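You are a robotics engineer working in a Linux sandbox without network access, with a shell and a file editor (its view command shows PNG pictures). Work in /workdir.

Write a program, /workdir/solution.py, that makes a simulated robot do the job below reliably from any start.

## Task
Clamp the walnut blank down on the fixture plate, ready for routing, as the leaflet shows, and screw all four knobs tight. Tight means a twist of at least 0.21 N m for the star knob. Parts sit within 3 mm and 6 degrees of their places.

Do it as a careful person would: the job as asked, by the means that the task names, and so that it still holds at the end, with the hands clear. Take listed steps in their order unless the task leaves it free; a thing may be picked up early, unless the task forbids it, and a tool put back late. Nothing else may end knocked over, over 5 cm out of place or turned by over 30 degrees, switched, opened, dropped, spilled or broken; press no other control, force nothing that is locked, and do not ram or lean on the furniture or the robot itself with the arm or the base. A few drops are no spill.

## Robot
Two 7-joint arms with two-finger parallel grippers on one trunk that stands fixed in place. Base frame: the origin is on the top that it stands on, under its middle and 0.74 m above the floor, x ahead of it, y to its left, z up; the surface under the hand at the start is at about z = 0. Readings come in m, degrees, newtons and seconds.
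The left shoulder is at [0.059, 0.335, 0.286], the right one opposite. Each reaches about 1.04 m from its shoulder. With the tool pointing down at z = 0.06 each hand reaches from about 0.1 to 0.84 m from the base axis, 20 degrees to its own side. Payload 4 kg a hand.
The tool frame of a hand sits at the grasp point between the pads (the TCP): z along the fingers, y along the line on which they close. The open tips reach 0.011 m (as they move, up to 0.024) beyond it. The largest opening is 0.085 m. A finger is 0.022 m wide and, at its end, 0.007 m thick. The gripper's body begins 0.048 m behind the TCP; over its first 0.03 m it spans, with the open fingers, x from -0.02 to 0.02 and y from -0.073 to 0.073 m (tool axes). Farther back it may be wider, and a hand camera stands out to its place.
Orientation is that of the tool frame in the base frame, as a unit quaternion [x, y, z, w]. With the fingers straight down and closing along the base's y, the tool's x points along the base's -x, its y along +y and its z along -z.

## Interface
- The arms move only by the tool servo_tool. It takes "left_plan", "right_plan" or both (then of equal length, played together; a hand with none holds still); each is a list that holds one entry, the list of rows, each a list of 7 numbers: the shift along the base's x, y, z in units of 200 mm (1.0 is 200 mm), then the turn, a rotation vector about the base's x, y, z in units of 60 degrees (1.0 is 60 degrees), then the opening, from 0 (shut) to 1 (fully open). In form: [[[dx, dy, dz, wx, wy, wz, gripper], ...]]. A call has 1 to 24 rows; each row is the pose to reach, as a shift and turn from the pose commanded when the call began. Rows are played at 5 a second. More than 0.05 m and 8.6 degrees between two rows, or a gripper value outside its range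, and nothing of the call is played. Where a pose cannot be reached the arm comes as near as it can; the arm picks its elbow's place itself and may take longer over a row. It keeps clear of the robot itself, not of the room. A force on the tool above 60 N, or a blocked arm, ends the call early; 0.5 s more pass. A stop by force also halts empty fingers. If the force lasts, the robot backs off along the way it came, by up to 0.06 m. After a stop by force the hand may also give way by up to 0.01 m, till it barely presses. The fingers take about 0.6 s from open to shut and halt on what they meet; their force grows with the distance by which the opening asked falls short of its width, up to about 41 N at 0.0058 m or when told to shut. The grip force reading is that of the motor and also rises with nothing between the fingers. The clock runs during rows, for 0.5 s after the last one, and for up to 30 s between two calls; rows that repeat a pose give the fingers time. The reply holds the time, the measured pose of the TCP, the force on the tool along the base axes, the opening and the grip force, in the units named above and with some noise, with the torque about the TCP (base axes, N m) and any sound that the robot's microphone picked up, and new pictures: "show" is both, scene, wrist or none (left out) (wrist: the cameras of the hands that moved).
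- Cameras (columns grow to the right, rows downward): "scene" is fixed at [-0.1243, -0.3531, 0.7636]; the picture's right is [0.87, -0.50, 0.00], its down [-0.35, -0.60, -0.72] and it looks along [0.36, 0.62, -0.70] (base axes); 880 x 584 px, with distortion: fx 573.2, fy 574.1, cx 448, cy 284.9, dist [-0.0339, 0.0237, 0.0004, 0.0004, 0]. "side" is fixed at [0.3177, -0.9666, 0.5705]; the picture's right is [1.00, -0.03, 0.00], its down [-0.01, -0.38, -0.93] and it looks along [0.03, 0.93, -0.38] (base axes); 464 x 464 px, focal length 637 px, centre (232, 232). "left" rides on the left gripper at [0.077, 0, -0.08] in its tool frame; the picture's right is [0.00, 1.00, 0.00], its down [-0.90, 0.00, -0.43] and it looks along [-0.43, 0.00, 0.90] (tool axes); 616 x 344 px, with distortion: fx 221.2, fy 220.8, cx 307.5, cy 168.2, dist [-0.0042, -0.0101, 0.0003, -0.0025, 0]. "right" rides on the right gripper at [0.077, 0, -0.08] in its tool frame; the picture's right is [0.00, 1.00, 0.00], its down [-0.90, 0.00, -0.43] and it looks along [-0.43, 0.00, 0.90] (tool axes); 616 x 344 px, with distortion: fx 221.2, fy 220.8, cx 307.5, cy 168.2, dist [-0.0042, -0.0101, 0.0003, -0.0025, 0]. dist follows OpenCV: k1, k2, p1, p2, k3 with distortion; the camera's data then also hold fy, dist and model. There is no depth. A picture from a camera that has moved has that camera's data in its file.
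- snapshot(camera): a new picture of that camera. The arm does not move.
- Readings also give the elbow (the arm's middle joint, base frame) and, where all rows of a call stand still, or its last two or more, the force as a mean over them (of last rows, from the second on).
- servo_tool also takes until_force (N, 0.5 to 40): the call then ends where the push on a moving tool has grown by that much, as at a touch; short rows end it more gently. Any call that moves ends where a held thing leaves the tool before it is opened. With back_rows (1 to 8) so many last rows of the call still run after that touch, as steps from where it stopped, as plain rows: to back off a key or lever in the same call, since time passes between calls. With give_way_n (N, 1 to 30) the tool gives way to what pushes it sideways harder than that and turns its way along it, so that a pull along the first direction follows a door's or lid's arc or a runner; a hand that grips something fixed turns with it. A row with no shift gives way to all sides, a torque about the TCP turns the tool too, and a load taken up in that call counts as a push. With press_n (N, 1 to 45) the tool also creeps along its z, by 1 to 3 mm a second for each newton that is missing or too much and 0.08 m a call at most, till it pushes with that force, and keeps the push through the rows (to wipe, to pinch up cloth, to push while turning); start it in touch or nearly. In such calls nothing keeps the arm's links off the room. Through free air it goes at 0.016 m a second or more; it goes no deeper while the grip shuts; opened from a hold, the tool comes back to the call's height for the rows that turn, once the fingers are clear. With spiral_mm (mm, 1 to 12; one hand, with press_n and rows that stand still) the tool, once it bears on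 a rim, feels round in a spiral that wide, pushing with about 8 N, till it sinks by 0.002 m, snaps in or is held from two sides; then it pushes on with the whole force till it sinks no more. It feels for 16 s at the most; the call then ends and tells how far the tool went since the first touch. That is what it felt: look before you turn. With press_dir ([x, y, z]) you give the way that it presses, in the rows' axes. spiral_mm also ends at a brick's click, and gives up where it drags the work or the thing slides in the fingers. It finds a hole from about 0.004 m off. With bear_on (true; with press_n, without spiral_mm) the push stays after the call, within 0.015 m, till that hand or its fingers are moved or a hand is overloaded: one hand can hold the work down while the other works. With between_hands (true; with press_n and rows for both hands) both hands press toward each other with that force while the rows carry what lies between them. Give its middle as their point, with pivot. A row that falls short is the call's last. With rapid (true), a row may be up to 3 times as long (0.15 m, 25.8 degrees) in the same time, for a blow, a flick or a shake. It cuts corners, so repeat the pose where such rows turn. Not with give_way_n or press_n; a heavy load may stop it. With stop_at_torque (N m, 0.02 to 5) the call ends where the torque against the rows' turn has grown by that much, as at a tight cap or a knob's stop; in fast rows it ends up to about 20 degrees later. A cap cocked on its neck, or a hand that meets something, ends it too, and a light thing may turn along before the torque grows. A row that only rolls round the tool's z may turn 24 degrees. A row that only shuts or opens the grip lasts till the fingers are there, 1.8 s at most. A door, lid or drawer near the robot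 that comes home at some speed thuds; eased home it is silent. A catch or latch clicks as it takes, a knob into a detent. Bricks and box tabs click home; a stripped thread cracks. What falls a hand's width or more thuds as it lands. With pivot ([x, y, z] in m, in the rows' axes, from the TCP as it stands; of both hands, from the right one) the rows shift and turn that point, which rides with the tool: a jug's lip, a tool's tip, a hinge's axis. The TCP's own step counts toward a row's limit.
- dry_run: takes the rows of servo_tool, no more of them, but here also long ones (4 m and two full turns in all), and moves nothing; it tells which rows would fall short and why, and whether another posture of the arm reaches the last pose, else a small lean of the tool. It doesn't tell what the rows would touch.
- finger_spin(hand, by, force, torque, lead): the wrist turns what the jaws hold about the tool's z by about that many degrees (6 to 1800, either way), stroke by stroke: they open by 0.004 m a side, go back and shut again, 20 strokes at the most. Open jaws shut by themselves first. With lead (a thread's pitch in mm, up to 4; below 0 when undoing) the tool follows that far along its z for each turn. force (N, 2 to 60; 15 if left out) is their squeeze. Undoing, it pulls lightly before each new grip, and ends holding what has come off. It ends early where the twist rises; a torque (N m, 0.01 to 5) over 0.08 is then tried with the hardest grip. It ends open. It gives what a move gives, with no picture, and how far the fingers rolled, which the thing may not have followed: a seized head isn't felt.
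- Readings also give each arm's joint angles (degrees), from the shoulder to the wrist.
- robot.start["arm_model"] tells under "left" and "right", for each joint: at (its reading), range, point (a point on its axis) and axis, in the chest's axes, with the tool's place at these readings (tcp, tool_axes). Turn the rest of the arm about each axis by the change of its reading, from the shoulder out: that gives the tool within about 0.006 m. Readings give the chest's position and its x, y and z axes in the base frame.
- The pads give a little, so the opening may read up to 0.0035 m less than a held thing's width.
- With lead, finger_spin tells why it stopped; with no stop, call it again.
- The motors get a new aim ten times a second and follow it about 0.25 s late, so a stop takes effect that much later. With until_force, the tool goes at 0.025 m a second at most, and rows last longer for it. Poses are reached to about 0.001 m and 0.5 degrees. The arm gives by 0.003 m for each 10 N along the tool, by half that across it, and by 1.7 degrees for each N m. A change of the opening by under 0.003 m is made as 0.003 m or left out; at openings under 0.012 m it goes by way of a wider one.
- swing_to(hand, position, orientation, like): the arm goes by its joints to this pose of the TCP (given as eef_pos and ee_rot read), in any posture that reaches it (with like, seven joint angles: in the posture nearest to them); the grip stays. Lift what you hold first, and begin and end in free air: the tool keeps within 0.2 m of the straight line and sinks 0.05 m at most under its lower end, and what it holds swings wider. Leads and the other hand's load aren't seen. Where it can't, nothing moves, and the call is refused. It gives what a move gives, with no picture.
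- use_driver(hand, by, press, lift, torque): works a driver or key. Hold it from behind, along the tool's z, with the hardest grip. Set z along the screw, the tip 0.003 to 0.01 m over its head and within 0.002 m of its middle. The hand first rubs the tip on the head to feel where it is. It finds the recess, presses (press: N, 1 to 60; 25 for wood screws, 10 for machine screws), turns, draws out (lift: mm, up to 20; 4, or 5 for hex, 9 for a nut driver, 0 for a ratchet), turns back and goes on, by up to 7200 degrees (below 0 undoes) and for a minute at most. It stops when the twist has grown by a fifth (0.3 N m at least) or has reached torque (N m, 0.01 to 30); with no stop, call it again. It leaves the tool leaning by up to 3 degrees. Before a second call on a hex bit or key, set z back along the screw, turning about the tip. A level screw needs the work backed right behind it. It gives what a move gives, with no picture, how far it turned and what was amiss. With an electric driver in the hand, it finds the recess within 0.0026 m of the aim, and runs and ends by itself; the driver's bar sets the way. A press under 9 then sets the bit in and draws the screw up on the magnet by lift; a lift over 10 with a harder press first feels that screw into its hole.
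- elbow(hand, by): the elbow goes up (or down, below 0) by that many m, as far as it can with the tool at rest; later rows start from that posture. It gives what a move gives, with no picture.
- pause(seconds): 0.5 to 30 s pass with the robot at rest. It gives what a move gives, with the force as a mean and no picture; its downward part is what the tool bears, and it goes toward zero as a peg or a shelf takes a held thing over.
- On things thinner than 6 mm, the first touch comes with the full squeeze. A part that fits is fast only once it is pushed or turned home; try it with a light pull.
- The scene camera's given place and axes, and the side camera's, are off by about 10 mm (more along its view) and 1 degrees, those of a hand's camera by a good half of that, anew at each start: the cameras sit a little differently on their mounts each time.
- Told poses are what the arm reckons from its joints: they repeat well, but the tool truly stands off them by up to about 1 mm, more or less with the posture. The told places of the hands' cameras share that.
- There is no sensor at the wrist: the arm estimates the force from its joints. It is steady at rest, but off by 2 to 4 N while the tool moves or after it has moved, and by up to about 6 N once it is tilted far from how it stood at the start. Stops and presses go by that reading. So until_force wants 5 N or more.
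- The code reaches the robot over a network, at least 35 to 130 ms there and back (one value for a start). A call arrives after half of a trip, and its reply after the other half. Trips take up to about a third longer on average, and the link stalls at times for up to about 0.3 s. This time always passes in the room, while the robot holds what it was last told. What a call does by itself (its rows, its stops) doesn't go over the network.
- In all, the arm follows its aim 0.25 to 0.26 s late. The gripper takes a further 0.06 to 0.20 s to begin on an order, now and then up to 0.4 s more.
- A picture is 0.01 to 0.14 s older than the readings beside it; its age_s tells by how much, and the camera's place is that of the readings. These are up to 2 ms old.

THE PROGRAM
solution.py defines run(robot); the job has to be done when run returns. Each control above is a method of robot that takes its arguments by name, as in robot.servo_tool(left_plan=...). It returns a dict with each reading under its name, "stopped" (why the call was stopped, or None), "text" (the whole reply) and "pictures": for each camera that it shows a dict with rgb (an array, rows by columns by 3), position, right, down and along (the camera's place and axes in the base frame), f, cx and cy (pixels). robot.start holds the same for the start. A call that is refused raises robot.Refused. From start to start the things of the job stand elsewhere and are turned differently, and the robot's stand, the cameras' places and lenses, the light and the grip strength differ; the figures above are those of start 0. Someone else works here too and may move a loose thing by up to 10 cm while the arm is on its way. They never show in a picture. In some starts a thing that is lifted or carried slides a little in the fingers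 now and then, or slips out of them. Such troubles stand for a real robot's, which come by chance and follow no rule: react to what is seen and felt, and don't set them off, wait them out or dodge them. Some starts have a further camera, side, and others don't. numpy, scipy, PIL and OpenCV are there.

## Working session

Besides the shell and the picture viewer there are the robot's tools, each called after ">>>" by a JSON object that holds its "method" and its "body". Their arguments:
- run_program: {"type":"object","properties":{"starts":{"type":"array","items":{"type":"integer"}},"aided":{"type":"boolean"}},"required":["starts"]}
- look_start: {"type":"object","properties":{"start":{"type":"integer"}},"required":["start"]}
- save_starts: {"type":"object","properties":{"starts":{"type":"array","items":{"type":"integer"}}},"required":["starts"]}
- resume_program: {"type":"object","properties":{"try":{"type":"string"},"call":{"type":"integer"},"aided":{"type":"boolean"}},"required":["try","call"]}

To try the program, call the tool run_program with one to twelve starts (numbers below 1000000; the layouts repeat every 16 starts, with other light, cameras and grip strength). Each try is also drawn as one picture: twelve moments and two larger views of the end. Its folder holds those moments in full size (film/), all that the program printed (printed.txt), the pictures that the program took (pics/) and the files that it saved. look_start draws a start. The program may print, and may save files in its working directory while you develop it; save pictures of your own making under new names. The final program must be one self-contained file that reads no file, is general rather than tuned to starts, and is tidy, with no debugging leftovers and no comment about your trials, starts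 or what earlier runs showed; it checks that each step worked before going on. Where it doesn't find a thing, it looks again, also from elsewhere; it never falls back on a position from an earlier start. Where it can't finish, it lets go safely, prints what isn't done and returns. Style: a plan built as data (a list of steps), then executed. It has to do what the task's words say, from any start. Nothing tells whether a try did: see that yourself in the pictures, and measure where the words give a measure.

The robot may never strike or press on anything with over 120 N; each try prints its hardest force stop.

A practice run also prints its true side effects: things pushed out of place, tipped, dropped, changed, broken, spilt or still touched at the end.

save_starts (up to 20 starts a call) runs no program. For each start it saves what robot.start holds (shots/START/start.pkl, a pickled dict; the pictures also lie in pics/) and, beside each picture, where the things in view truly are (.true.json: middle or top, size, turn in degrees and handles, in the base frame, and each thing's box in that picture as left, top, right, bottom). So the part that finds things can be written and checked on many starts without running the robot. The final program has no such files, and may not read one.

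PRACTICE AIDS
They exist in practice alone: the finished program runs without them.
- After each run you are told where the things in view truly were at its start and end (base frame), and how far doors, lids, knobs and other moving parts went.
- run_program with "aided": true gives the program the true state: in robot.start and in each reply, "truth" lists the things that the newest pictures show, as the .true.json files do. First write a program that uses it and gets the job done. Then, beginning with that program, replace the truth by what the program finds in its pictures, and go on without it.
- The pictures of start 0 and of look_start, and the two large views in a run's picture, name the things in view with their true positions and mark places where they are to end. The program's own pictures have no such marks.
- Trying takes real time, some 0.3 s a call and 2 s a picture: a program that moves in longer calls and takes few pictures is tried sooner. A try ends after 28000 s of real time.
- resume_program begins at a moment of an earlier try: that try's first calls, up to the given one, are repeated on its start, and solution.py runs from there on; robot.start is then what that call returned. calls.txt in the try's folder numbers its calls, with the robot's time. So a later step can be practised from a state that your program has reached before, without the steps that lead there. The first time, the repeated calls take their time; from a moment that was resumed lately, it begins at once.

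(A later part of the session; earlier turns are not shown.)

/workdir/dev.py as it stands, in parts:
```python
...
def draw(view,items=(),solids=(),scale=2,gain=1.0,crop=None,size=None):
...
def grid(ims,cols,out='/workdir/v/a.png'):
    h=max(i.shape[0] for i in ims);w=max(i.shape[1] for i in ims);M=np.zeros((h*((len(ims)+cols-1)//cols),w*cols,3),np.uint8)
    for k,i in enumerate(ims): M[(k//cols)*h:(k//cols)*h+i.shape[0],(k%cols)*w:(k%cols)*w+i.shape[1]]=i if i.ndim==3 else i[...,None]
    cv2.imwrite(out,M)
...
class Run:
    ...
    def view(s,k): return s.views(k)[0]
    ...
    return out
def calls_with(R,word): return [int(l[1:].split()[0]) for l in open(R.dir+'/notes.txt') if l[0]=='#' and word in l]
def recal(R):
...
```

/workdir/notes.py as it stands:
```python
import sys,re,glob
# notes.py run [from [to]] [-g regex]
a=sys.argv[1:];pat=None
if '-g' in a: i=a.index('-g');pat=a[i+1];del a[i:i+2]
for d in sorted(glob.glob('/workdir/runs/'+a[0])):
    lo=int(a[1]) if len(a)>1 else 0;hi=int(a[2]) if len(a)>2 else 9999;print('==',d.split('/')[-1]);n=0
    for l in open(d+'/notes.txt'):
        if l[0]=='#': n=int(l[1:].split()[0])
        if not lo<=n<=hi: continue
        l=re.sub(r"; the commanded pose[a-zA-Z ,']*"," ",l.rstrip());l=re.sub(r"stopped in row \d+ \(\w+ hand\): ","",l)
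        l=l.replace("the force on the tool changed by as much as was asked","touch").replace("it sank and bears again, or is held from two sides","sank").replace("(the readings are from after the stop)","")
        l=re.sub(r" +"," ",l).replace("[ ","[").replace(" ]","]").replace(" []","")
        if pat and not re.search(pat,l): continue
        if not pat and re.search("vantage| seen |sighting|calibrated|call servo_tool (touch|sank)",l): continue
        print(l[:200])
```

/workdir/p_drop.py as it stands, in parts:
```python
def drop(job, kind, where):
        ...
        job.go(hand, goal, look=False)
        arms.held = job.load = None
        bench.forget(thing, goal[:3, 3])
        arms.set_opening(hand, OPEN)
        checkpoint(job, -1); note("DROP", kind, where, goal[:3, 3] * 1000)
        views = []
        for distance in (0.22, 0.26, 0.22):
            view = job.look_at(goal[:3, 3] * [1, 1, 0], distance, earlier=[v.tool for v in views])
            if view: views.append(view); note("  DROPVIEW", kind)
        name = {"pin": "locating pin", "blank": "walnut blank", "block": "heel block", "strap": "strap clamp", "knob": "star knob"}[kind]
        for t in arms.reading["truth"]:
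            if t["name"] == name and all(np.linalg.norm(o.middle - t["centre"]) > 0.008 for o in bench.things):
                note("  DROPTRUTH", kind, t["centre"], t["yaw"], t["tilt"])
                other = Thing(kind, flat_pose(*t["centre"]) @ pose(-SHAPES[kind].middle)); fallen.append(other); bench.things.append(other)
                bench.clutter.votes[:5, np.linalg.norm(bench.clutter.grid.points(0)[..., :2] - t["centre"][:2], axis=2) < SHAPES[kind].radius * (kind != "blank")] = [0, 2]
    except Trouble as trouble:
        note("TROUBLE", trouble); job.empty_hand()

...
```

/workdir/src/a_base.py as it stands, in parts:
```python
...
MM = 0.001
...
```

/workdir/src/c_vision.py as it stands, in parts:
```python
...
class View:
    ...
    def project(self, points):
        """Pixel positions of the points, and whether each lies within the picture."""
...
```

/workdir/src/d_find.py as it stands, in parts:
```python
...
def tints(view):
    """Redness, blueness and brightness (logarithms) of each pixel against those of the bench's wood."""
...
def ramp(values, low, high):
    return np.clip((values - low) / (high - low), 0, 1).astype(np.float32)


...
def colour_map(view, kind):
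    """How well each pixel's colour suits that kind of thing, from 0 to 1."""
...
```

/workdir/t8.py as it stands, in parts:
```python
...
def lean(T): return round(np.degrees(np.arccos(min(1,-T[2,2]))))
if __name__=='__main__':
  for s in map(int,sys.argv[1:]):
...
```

>>> {"method": "run_program", "body": {"starts": [129,130,132,135,141], "aided": true}}

```text
start 129: the program ran to its end; ended at 559 s after 210 calls; force stops 0; side effects: none; picture: runs/022_start129/film.png
truly, at the start (base frame, m): locating pin middle [0.21, 0.286, 0.029], turned -90.0 degrees; locating pin middle [0.21, 0.234, 0.029], turned -90.0 degrees; walnut blank middle [0.343, 0.337, 0.01], turned 18.0 degrees; heel block middle [0.072, 0.055, 0.017], turned -160.0 degrees; strap clamp middle [0.23, -0.238, 0.006], turned -58.0 degrees; heel block middle [0.07, 0.112, 0.017], turned 33.0 degrees; strap clamp middle [0.114, -0.176, 0.006], turned 39.0 degrees; heel block middle [0.515, 0.257, 0.017], turned -157.0 degrees; strap clamp middle [0.113, -0.03, 0.006], turned 74.0 degrees; heel block middle [0.185, 0.144, 0.017], turned -87.0 degrees; strap clamp middle [0.357, -0.196, 0.006], turned -102.0 degrees; star knob middle [0.382, -0.349, 0.014], turned -79.0 degrees; star knob middle [0.202, -0.344, 0.014], turned 43.0 degrees; star knob middle [0.296, -0.342, 0.014], turned 47.0 degrees; star knob middle [0.563, -0.296, 0.014], turned 77.0 degrees; fixture leaflet middle [0.548, 0.002, 0.133], turned -88.0 degrees
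truly, at the end (base frame, m): locating pin middle [0.175, -0.061, 0.018], turned -85.0 degrees; locating pin middle [0.22, 0.194, 0.025], turned -92.0 degrees; walnut blank middle [0.335, 0.12, 0.021], turned -1.0 degrees; heel block middle [0.072, 0.055, 0.017], turned -160.0 degrees; strap clamp middle [0.303, -0.113, 0.03], turned -53.0 degrees; heel block middle [0.067, 0.137, 0.01], turned 32.0 degrees; strap clamp middle [0.184, -0.096, 0.006], turned -172.0 degrees; heel block middle [0.393, 0.166, 0.017], turned -153.0 degrees; strap clamp middle [0.113, -0.03, 0.006], turned 74.0 degrees; heel block middle [0.283, -0.014, 0.041], turned 70.0 degrees; strap clamp middle [0.357, -0.196, 0.006], turned -102.0 degrees; star knob middle [0.35, -0.084, 0.039], turned -49.0 degrees; star knob middle [0.358, 0.178, 0.014], turned 60.0 degrees; star knob middle [0.434, -0.357, 0.014], turned 65.0 degrees; star knob middle [0.563, -0.296, 0.014], turned 77.0 degrees; pale stave middle [0.213, -0.595, 0.067], turned -180.0 degrees
The blank is clamped and all four knobs are tight.
real 572 cpu 67 sim 559

start 130: the program ran to its end; ended at 577 s after 224 calls; force stops 0; side effects: none; picture: runs/022_start130/film.png
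truly, at the start (base frame, m): locating pin middle [0.21, 0.286, 0.029], turned -90.0 degrees; locating pin middle [0.21, 0.234, 0.029], turned -90.0 degrees; walnut blank middle [0.328, 0.152, 0.01], turned 2.0 degrees; heel block middle [0.434, 0.257, 0.017], turned -33.0 degrees; strap clamp middle [0.125, -0.025, 0.006], turned -29.0 degrees; heel block middle [0.542, 0.222, 0.017], turned -155.0 degrees; strap clamp middle [0.256, -0.34, 0.006], turned -85.0 degrees; heel block middle [0.178, 0.15, 0.017], turned 150.0 degrees; strap clamp middle [0.054, -0.13, 0.006], turned 171.0 degrees; heel block middle [0.031, 0.193, 0.017], turned 115.0 degrees; strap clamp middle [0.515, -0.326, 0.006], turned -8.0 degrees; star knob middle [0.166, -0.17, 0.014], turned 19.0 degrees; star knob middle [0.123, -0.232, 0.014], turned -69.0 degrees; star knob middle [0.167, -0.114, 0.014], turned 92.0 degrees; star knob middle [0.152, -0.354, 0.014], turned -35.0 degrees; fixture leaflet middle [0.574, -0.048, 0.133], turned -89.0 degrees
truly, at the end (base frame, m): locating pin middle [0.303, -0.05, 0.03], turned 155.0 degrees; locating pin middle [0.215, 0.207, 0.017], turned -70.0 degrees; walnut blank middle [0.333, 0.098, 0.041], turned 1.0 degrees; heel block middle [0.376, 0.106, 0.017], turned 0.0 degrees; strap clamp middle [0.125, -0.025, 0.006], turned -29.0 degrees; heel block middle [0.303, -0.016, 0.034], turned -140.0 degrees; strap clamp middle [0.3, -0.067, 0.042], turned -154.0 degrees; heel block middle [0.178, 0.15, 0.017], turned 150.0 degrees; strap clamp middle [0.159, -0.071, 0.006], turned 49.0 degrees; heel block middle [0.031, 0.193, 0.017], turned 115.0 degrees; strap clamp middle [0.515, -0.326, 0.006], turned -8.0 degrees; star knob middle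 [0.197, -0.299, 0.015], turned 15.0 degrees; star knob middle [0.2, -0.087, 0.02], turned -91.0 degrees; star knob middle [0.158, -0.12, 0.014], turned 90.0 degrees; star knob middle [0.231, -0.3, 0.014], turned -127.0 degrees; pale stave middle [0.213, -0.595, 0.067], turned -180.0 degrees
The blank is clamped and all four knobs are tight.
real 629 cpu 78 sim 577

start 132: the program ran to its end; ended at 298 s after 111 calls; force stops 0; side effects: none; picture: runs/022_start132/film.png
truly, at the start (base frame, m): locating pin middle [0.21, 0.286, 0.029], turned -90.0 degrees; locating pin middle [0.21, 0.234, 0.029], turned -90.0 degrees; walnut blank middle [0.288, 0.163, 0.01], turned -178.0 degrees; heel block middle [0.368, 0.38, 0.017], turned -43.0 degrees; strap clamp middle [0.445, -0.283, 0.006], turned 180.0 degrees; heel block middle [0.501, 0.319, 0.017], turned -83.0 degrees; strap clamp middle [0.201, -0.334, 0.006], turned -82.0 degrees; heel block middle [0.324, 0.275, 0.017], turned -26.0 degrees; strap clamp middle [0.122, 0.008, 0.006], turned 100.0 degrees; heel block middle [0.097, 0.127, 0.017], turned -66.0 degrees; strap clamp middle [0.41, -0.384, 0.006], turned -45.0 degrees; star knob middle [0.137, -0.223, 0.014], turned 160.0 degrees; star knob middle [0.141, -0.099, 0.014], turned -36.0 degrees; star knob middle [0.326, -0.214, 0.014], turned -118.0 degrees; star knob middle [0.331, -0.312, 0.014], turned 88.0 degrees; fixture leaflet middle [0.584, -0.03, 0.133], turned -90.0 degrees
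truly, at the end (base frame, m): locating pin middle [0.308, -0.083, 0.03], turned -29.0 degrees; locating pin middle [0.207, 0.226, 0.034], turned -81.0 degrees; walnut blank middle [0.288, 0.163, 0.01], turned -178.0 degrees; heel block middle [0.368, 0.38, 0.017], turned -43.0 degrees; strap clamp middle [0.404, -0.207, 0.006], turned 129.0 degrees; heel block middle [0.501, 0.319, 0.017], turned -83.0 degrees; strap clamp middle [0.201, -0.334, 0.006], turned -82.0 degrees; heel block middle [0.299, 0.23, 0.01], turned 21.0 degrees; strap clamp middle [0.121, 0.007, 0.006], turned 99.0 degrees; heel block middle [0.165, 0.031, 0.01], turned -33.0 degrees; strap clamp middle [0.41, -0.384, 0.006], turned -45.0 degrees; star knob middle [0.137, -0.223, 0.014], turned 160.0 degrees; star knob middle [0.141, -0.099, 0.014], turned -36.0 degrees; star knob middle [0.326, -0.214, 0.014], turned -118.0 degrees; star knob middle [0.414, -0.275, 0.015], turned 82.0 degrees; fixture leaflet middle [0.584, -0.03, 0.133], turned -90.0 degrees
The blank is clamped and all four knobs are tight.
real 321 cpu 54 sim 298

start 135: the program ran to its end; ended at 469 s after 186 calls; force stops 0; side effects: none; picture: runs/022_start135/film.png
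truly, at the start (base frame, m): locating pin middle [0.21, 0.386, 0.029], turned -90.0 degrees; locating pin middle [0.21, 0.334, 0.029], turned -90.0 degrees; walnut blank middle [0.314, 0.524, 0.01], turned 144.0 degrees; heel block middle [0.44, 0.119, 0.017], turned -76.0 degrees; strap clamp middle [0.368, -0.135, 0.006], turned 110.0 degrees; heel block middle [0.409, 0.267, 0.017], turned 113.0 degrees; strap clamp middle [0.11, 0.059, 0.006], turned 55.0 degrees; heel block middle [0.365, 0.351, 0.017], turned -23.0 degrees; strap clamp middle [0.452, -0.287, 0.006], turned -28.0 degrees; heel block middle [0.256, 0.244, 0.017], turned -100.0 degrees; strap clamp middle [0.275, -0.256, 0.006], turned -171.0 degrees; star knob middle [0.286, -0.092, 0.014], turned 65.0 degrees; star knob middle [0.372, -0.23, 0.014], turned -33.0 degrees; star knob middle [0.233, -0.151, 0.014], turned -46.0 degrees; star knob middle [0.104, -0.178, 0.014], turned 97.0 degrees; fixture leaflet middle [0.57, 0.073, 0.133], turned -89.0 degrees
truly, at the end (base frame, m): locating pin middle [0.335, 0.09, 0.049], turned -90.0 degrees; locating pin middle [0.238, 0.282, 0.006], turned -166.0 degrees; walnut blank middle [0.317, 0.21, 0.039], turned 143.0 degrees; heel block middle [0.251, 0.056, 0.034], turned -173.0 degrees; strap clamp middle [0.368, -0.135, 0.006], turned 110.0 degrees; heel block middle [0.441, 0.269, 0.01], turned 117.0 degrees; strap clamp middle [0.287, -0.071, 0.006], turned 95.0 degrees; heel block middle [0.308, 0.242, 0.01], turned 110.0 degrees; strap clamp middle [0.36, -0.086, 0.019], turned 23.0 degrees; heel block middle [0.257, 0.253, 0.017], turned -106.0 degrees; strap clamp middle [0.323, -0.336, 0.006], turned -177.0 degrees; star knob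 middle [0.292, -0.106, 0.014], turned 97.0 degrees; star knob middle [0.34, 0.067, 0.039], turned -77.0 degrees; star knob middle [0.148, -0.035, 0.014], turned -30.0 degrees; star knob middle [0.104, -0.178, 0.014], turned 97.0 degrees; pale stave middle [0.213, -0.495, 0.067], turned -180.0 degrees
The blank is clamped and all four knobs are tight.
real 510 cpu 67 sim 469

start 141: the program ran to its end; ended at 501 s after 195 calls; force stops 0; side effects: none; picture: runs/022_start141/film.png
truly, at the start (base frame, m): locating pin middle [0.26, 0.536, 0.029], turned -90.0 degrees; locating pin middle [0.26, 0.484, 0.029], turned -90.0 degrees; walnut blank middle [0.399, 0.469, 0.01], turned -62.0 degrees; heel block middle [0.582, 0.425, 0.017], turned 127.0 degrees; strap clamp middle [0.412, 0.019, 0.006], turned 58.0 degrees; heel block middle [0.179, 0.234, 0.017], turned 145.0 degrees; strap clamp middle [0.179, -0.119, 0.006], turned -104.0 degrees; heel block middle [0.491, 0.633, 0.017], turned -85.0 degrees; strap clamp middle [0.139, 0.153, 0.006], turned -166.0 degrees; heel block middle [0.15, 0.602, 0.017], turned 150.0 degrees; strap clamp middle [0.239, 0.013, 0.006], turned -34.0 degrees; star knob middle [0.219, 0.099, 0.014], turned -164.0 degrees; star knob middle [0.329, -0.06, 0.014], turned 63.0 degrees; star knob middle [0.327, 0.038, 0.014], turned -110.0 degrees; star knob middle [0.468, -0.064, 0.014], turned 10.0 degrees; fixture leaflet middle [0.626, 0.143, 0.133], turned -90.0 degrees
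truly, at the end (base frame, m): locating pin middle [0.257, 0.51, 0.024], turned -30.0 degrees; locating pin middle [0.335, 0.257, 0.03], turned -16.0 degrees; walnut blank middle [0.394, 0.4, 0.03], turned -42.0 degrees; heel block middle [0.582, 0.425, 0.017], turned 127.0 degrees; strap clamp middle [0.381, 0.051, 0.006], turned -37.0 degrees; heel block middle [0.42, -0.051, 0.017], turned -180.0 degrees; strap clamp middle [0.256, -0.146, 0.006], turned -105.0 degrees; heel block middle [0.45, 0.637, 0.01], turned -65.0 degrees; strap clamp middle [0.365, 0.173, 0.03], turned 166.0 degrees; heel block middle [0.242, 0.289, 0.01], turned 118.0 degrees; strap clamp middle [0.239, 0.013, 0.006], turned -34.0 degrees; star knob middle [0.43, 0.367, 0.015], turned 144.0 degrees; star knob middle [0.329, -0.06, 0.014], turned 63.0 degrees; star knob middle [0.327, 0.038, 0.014], turned -110.0 degrees; star knob middle [0.499, -0.104, 0.014], turned 24.0 degrees; pale stave middle [0.263, -0.345, 0.067], turned -180.0 degrees
The blank is clamped and all four knobs are tight.
real 539 cpu 68 sim 501
```

```bash
cd /workdir && python3 notes.py '022*' -g 'DROP |DROPTRUTH|TROUBLE|slipped|grasp view' | cut -c1-130 | grep -v 'grasp view'; python3 notes.py '022*' -g 'grasp view' | awk '{print $4,$5,$6,$7}' | tr '\n' ';'
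cat > t26.py <<'E'
from dev import *
import re
def drops(R):
    out=[]
    for l in open(R.dir+'/notes.txt'):
        if l[0]!='#': continue
        k=int(l[1:].split()[0])
        if ' DROP ' in l: out.append(dict(R=R,call=k,kind=l.split()[2],where=l.split()[3],at=np.array([float(x) for x in re.findall(r'-?[\d.]+',l.split('[')[1])])*MM,views=[],truth=None))
        elif 'DROPVIEW' in l: out[-1]['views'].append(k)
        elif 'DROPTRUTH' in l:
            v=[float(x) for x in re.findall(r'-?[\d.]+',l.split('[')[1])]
            if out[-1]['truth'] is None or np.linalg.norm(v[:2]-out[-1]['at'][:2])<np.linalg.norm(out[-1]['truth'][:2]-out[-1]['at'][:2]): out[-1]['truth']=np.array(v)
    return out
D=[d for s in (129,130,132,135,141) for d in drops(Run('022_start%d'%s))]
if __name__=='__main__':
    ims=[]
    for d in D:
        if d['kind'] in sys.argv[1:] and d['truth'] is not None:
            for k in d['views'][:2]:
                v=d['R'].view(k);im=draw(v,crop=(v.project(d['truth'][:3])[0],50),size=200);cv2.putText(im,'%s %d'%(d['R'].dir[-3:],k),(2,12),0,0.4,(0,255,0));ims.append(im)
    grid(ims,8)
E
python3 t26.py pin block
```

```text
== 022_start129
#39 DROP pin bench [222.74 201.57 96.93]
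#42 DROPTRUTH pin [0.22, 0.194, 0.025] -92.0 0
#52 DROP block bench [91.25 99.69 115.16]
#57 DROPTRUTH block [0.067, 0.137, 0.01] 32.0 90
#71 DROP strap edge [214.81 -106.53 102.22]
#75 DROPTRUTH strap [0.184, -0.096, 0.006] -172.0 180
#84 TROUBLE the left arm has no clear way
#99 DROP block edge [406.19 100.93 94.41]
#104 DROPTRUTH block [0.393, 0.15, 0.017] -137.0 180
#117 DROP pin plate [250.4 -55.84 125.11]
#123 DROPTRUTH pin [0.175, -0.061, 0.018] -85.0 90
#132 DROP knob plate [319.62 -103.3 100.09]
#136 DROPTRUTH knob [0.349, -0.084, 0.039] -47.0 90
#147 TROUBLE the left arm has no clear way
#162 DROP block plate [272.36 -86.96 137.45]
#165 DROPTRUTH block [0.283, -0.014, 0.041] 70.0 180
#174 DROP knob edge [308.3 -154.55 115.55]
#178 DROPTRUTH knob [0.434, -0.357, 0.014] 65.0 0
#189 DROP strap plate [284.59 -78.03 123.87]
#192 DROPTRUTH strap [0.303, -0.113, 0.03] -53.0 180
#202 DROP blank edge [327.98 95.11 107.35]
#208 DROPTRUTH blank [0.335, 0.12, 0.021] -1.0 29
== 022_start130
#50 DROP pin bench [217.04 213.22 87.4]
#53 DROPTRUTH pin [0.215, 0.207, 0.017] -69.0 60
#61 TROUBLE the right arm has no clear way
#80 DROP strap edge [211.48 -69.05 94.73]
#86 DROPTRUTH strap [0.159, -0.07, 0.006] 50.0 180
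#95 DROP knob bench [169.01 -167.47 73.97]
#98 DROPTRUTH knob [0.205, -0.296, 0.015] 24.0 90
#98 DROPTRUTH knob [0.158, -0.12, 0.014] 90.0 0
#108 DROP block edge [353.36 95.94 107.25]
#111 DROPTRUTH block [0.376, 0.106, 0.017] 0.0 0
#126 DROP pin plate [296.94 -91.59 129.46]
#132 DROPTRUTH pin [0.315, -0.056, 0.03] -25.0 90
#145 DROP knob plate [254.48 44.82 110.28]
#149 DROPTRUTH knob [0.2, -0.087, 0.02] -91.0 98
#158 TROUBLE the left arm has no clear way
#173 DROP block plate [315.95 -27.01 139.]
#179 DROPTRUTH block [0.318, -0.029, 0.041] -148.0 58
#190 DROP knob edge [256.85 -154.69 116.83]
#193 DROPTRUTH knob [0.197, -0.299, 0.015] 15.0 90
#193 DROPTRUTH knob [0.231, -0.3, 0.014] -127.0 180
#203 DROP strap plate [331.64 -48.04 140.2]
#206 DROPTRUTH strap [0.3, -0.067, 0.042] -154.0 20
#218 DROP blank edge [310.68 96.88 122.49]
#222 DROPTRUTH blank [0.333, 0.098, 0.041] 1.0 4
== 022_start132
#39 DROP pin bench [210.03 232.07 112.81]
#43 DROPTRUTH pin [0.207, 0.226, 0.034] -81.0 26
#54 DROP block bench [322.02 242.56 82.74]
#57 DROPTRUTH block [0.299, 0.23, 0.01] 21.0 90
#66 DROP strap edge [387.39 -162.87 99.66]
#72 DROPTRUTH strap [0.404, -0.207, 0.006] 129.0 180
#81 DROP knob bench [333.39 -276.85 79.81]
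#85 DROPTRUTH knob [0.414, -0.275, 0.015] 82.0 90
#94 DROP block edge [214.6 43.42 88.18]
#98 DROPTRUTH block [0.165, 0.031, 0.01] -33.0 90
#110 DROP pin plate [315.68 -74.68 112.62]
#110 TROUBLE the right arm has no clear way
#111 TROUBLE the right arm has no clear way
#111 TROUBLE the right arm has no clear way
#111 TROUBLE the right arm has no clear way
#111 TROUBLE the right arm has no clear way
#111 TROUBLE the right arm has no clear way
#111 TROUBLE the right arm has no clear way
== 022_start135
#45 DROP pin bench [218.91 309.33 112.27]
#48 DROPTRUTH pin [0.238, 0.282, 0.006] -166.0 90
#57 DROP block bench [399.9 247.67 65.68]
#60 DROPTRUTH block [0.441, 0.269, 0.01] 117.0 90
#72 DROP strap edge [365.22 -52.88 102.25]
#76 DROPTRUTH strap [0.36, -0.086, 0.019] 23.0 20
#80 TROUBLE a part nearby has been moved
#88 DROP block edge [341.23 204.38 85.91]
#92 DROPTRUTH block [0.308, 0.242, 0.01] 110.0 90
#103 DROP pin plate [335.73 88.77 104.22]
#106 DROPTRUTH pin [0.336, 0.089, 0.049] -89.0 0
#115 DROP knob plate [316.21 60.96 136.05]
#119 DROPTRUTH knob [0.336, 0.065, 0.039] -82.0 90
#130 TROUBLE the strap was moved
#140 DROP block plate [251.26 40.06 128.8]
#143 DROPTRUTH block [0.251, 0.056, 0.034] -173.0 90
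#150 TROUBLE the left arm has no clear way
#164 DROP strap plate [342.58 35.09 140.1]
#167 DROPTRUTH strap [0.287, -0.071, 0.006] 95.0 0
#167 DROPTRUTH strap [0.36, -0.086, 0.019] 23.0 20
#167 DROPTRUTH strap [0.323, -0.336, 0.006] -177.0 0
#178 DROP blank edge [319.22 196.71 122.55]
#183 DROPTRUTH blank [0.317, 0.21, 0.039] 143.0 3
== 022_start141
#45 DROP pin bench [265.4 526.45 98.75]
#48 DROPTRUTH pin [0.257, 0.51, 0.024] -30.0 90
#58 DROP block bench [485.63 619.06 69.21]
#61 DROPTRUTH block [0.45, 0.637, 0.01] -65.0 90
#71 DROP strap edge [397.44 91.16 92.91]
#77 DROPTRUTH strap [0.381, 0.051, 0.006] -37.0 0
#86 DROP knob bench [466.82 -62.1 75.6]
#90 DROPTRUTH knob [0.329, -0.06, 0.014] 63.0 0
#90 DROPTRUTH knob [0.499, -0.104, 0.014] 24.0 64
#100 DROP block edge [297.33 347.55 97.88]
#105 DROPTRUTH block [0.242, 0.289, 0.01] 118.0 90
#117 DROP pin plate [342.18 275.11 115.05]
#122 DROPTRUTH pin [0.335, 0.257, 0.03] -16.0 90
#133 DROP knob plate [362.34 286.82 127.48]
#137 DROPTRUTH knob [0.405, 0.364, 0.016] 157.0 35
#147 TROUBLE the strap was moved
#157 TROUBLE the right arm has no clear way
#166 TROUBLE the knob is no longer where it was
#175 DROP strap plate [332.25 161.57 122.61]
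#178 DROPTRUTH strap [0.256, -0.146, 0.006] -105.0 0
#178 DROPTRUTH strap [0.365, 0.173, 0.03] 166.0 0
#190 DROP blank edge [385.54 356.49 147.62]
#194 DROPTRUTH blank [0.394, 0.4, 0.03] -42.0 12
   ;pin -0.0 0.56 0.88;block 0.21 0.75 0.68;strap -0.33 0.86 0.78;knob -0.23 0.87 0.66;block 4.21 0.48 0.7;pin -0.0 0.53 0.88;knob 0.27 0.85 0.66;strap -0.33 0.85 0.77;block 1.21 0.74 0.68;knob 0.27 0.75 0.67;strap 0.17 0.8 0.86;blank 0.22 0.53 0.78;   ;pin 0.5 0.56 0.78;block 0.21 0.69 0.7;strap 0.17 0.88 0.78;knob 0.27 0.87 0.68;block 0.71 0.79 0.7;pin 0.5 0.58 0.78;knob -0.23 0.82 0.73;strap 0.17 0.82 0.78;block 1.21 0.75 0.74;knob 0.27 0.82 0.72;strap 0.17 0.88 0.79;blank 0.72 0.59 0.71;   ;pin -0.5 0.52 0.85;block 0.21 0.71 0.69;strap 0.17 0.69 0.76;knob -0.23 0.84 0.68;block 0.21 0.74 0.7;pin -0.0 0.6 0.77;   ;pin -0.0 0.6 0.8;block 0.71 0.7 0.69;strap 0.17 0.74 0.79;block 0.71 0.74 0.74;pin 8.0 0.48 0.83;knob 0.27 0.87 0.69;block 0.21 0.66 0.89;knob 0.27 0.83 0.64;strap 0.17 0.77 0.78;blank -0.78 0.7 0.92;   ;pin -0.0 0.6 0.83;block 0.21 0.82 0.7;strap -0.33 0.83 0.78;knob -0.23 0.74 0.61;block 0.21 0.73 0.69;pin 0.5 0.6 0.83;knob 0.27 0.89 0.68;block 0.21 0.8 0.7;strap 0.67 0.84 0.72;blank 0.22 0.63 0.7;
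```

View /workdir/v/a.png

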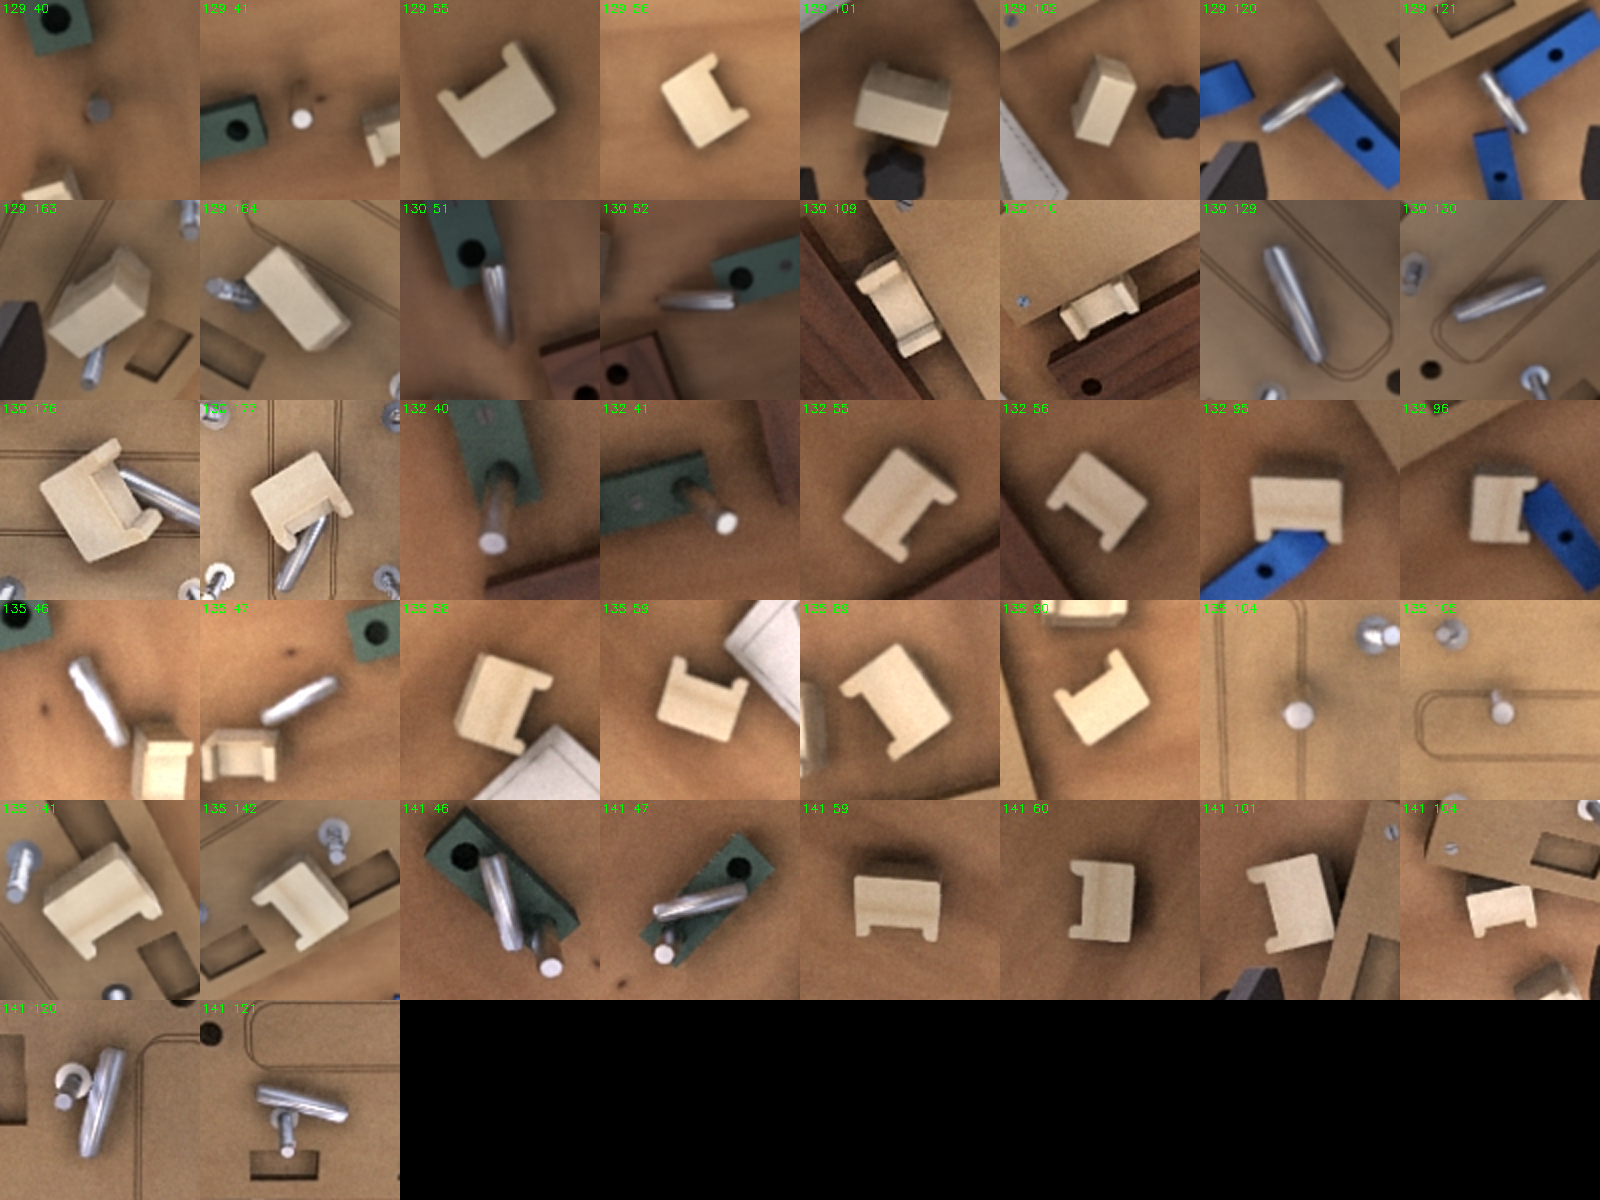

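```bash
cd /workdir && cat > t27.py <<'E'
from t26 import *
ims=[]
for d in D:
    if d['kind'] in sys.argv[1:] and d['truth'] is not None:
        for k in d['views'][:2 if d['kind']=='pin' else 1]:
            v=d['R'].view(k);c=v.project(d['truth'][:3])[0];im=draw(v,crop=(c,50),size=150);ims.append(im)
            m=colour_map(v,d['kind']) if d['kind']!='pin' else ramp(tints(v)[1]-tints(v)[0],0.25,0.45)*ramp(tints(v)[1]-tints(v)[0],1.2,1.0)*ramp(tints(v)[0]+tints(v)[1],-0.15,-0.05)
            v.rgb=np.dstack([m*255]*3);ims.append(draw(v,crop=(c,50),size=150))
grid(ims,10)
E
python3 t27.py pin knob block
```

```text
(no output)
```

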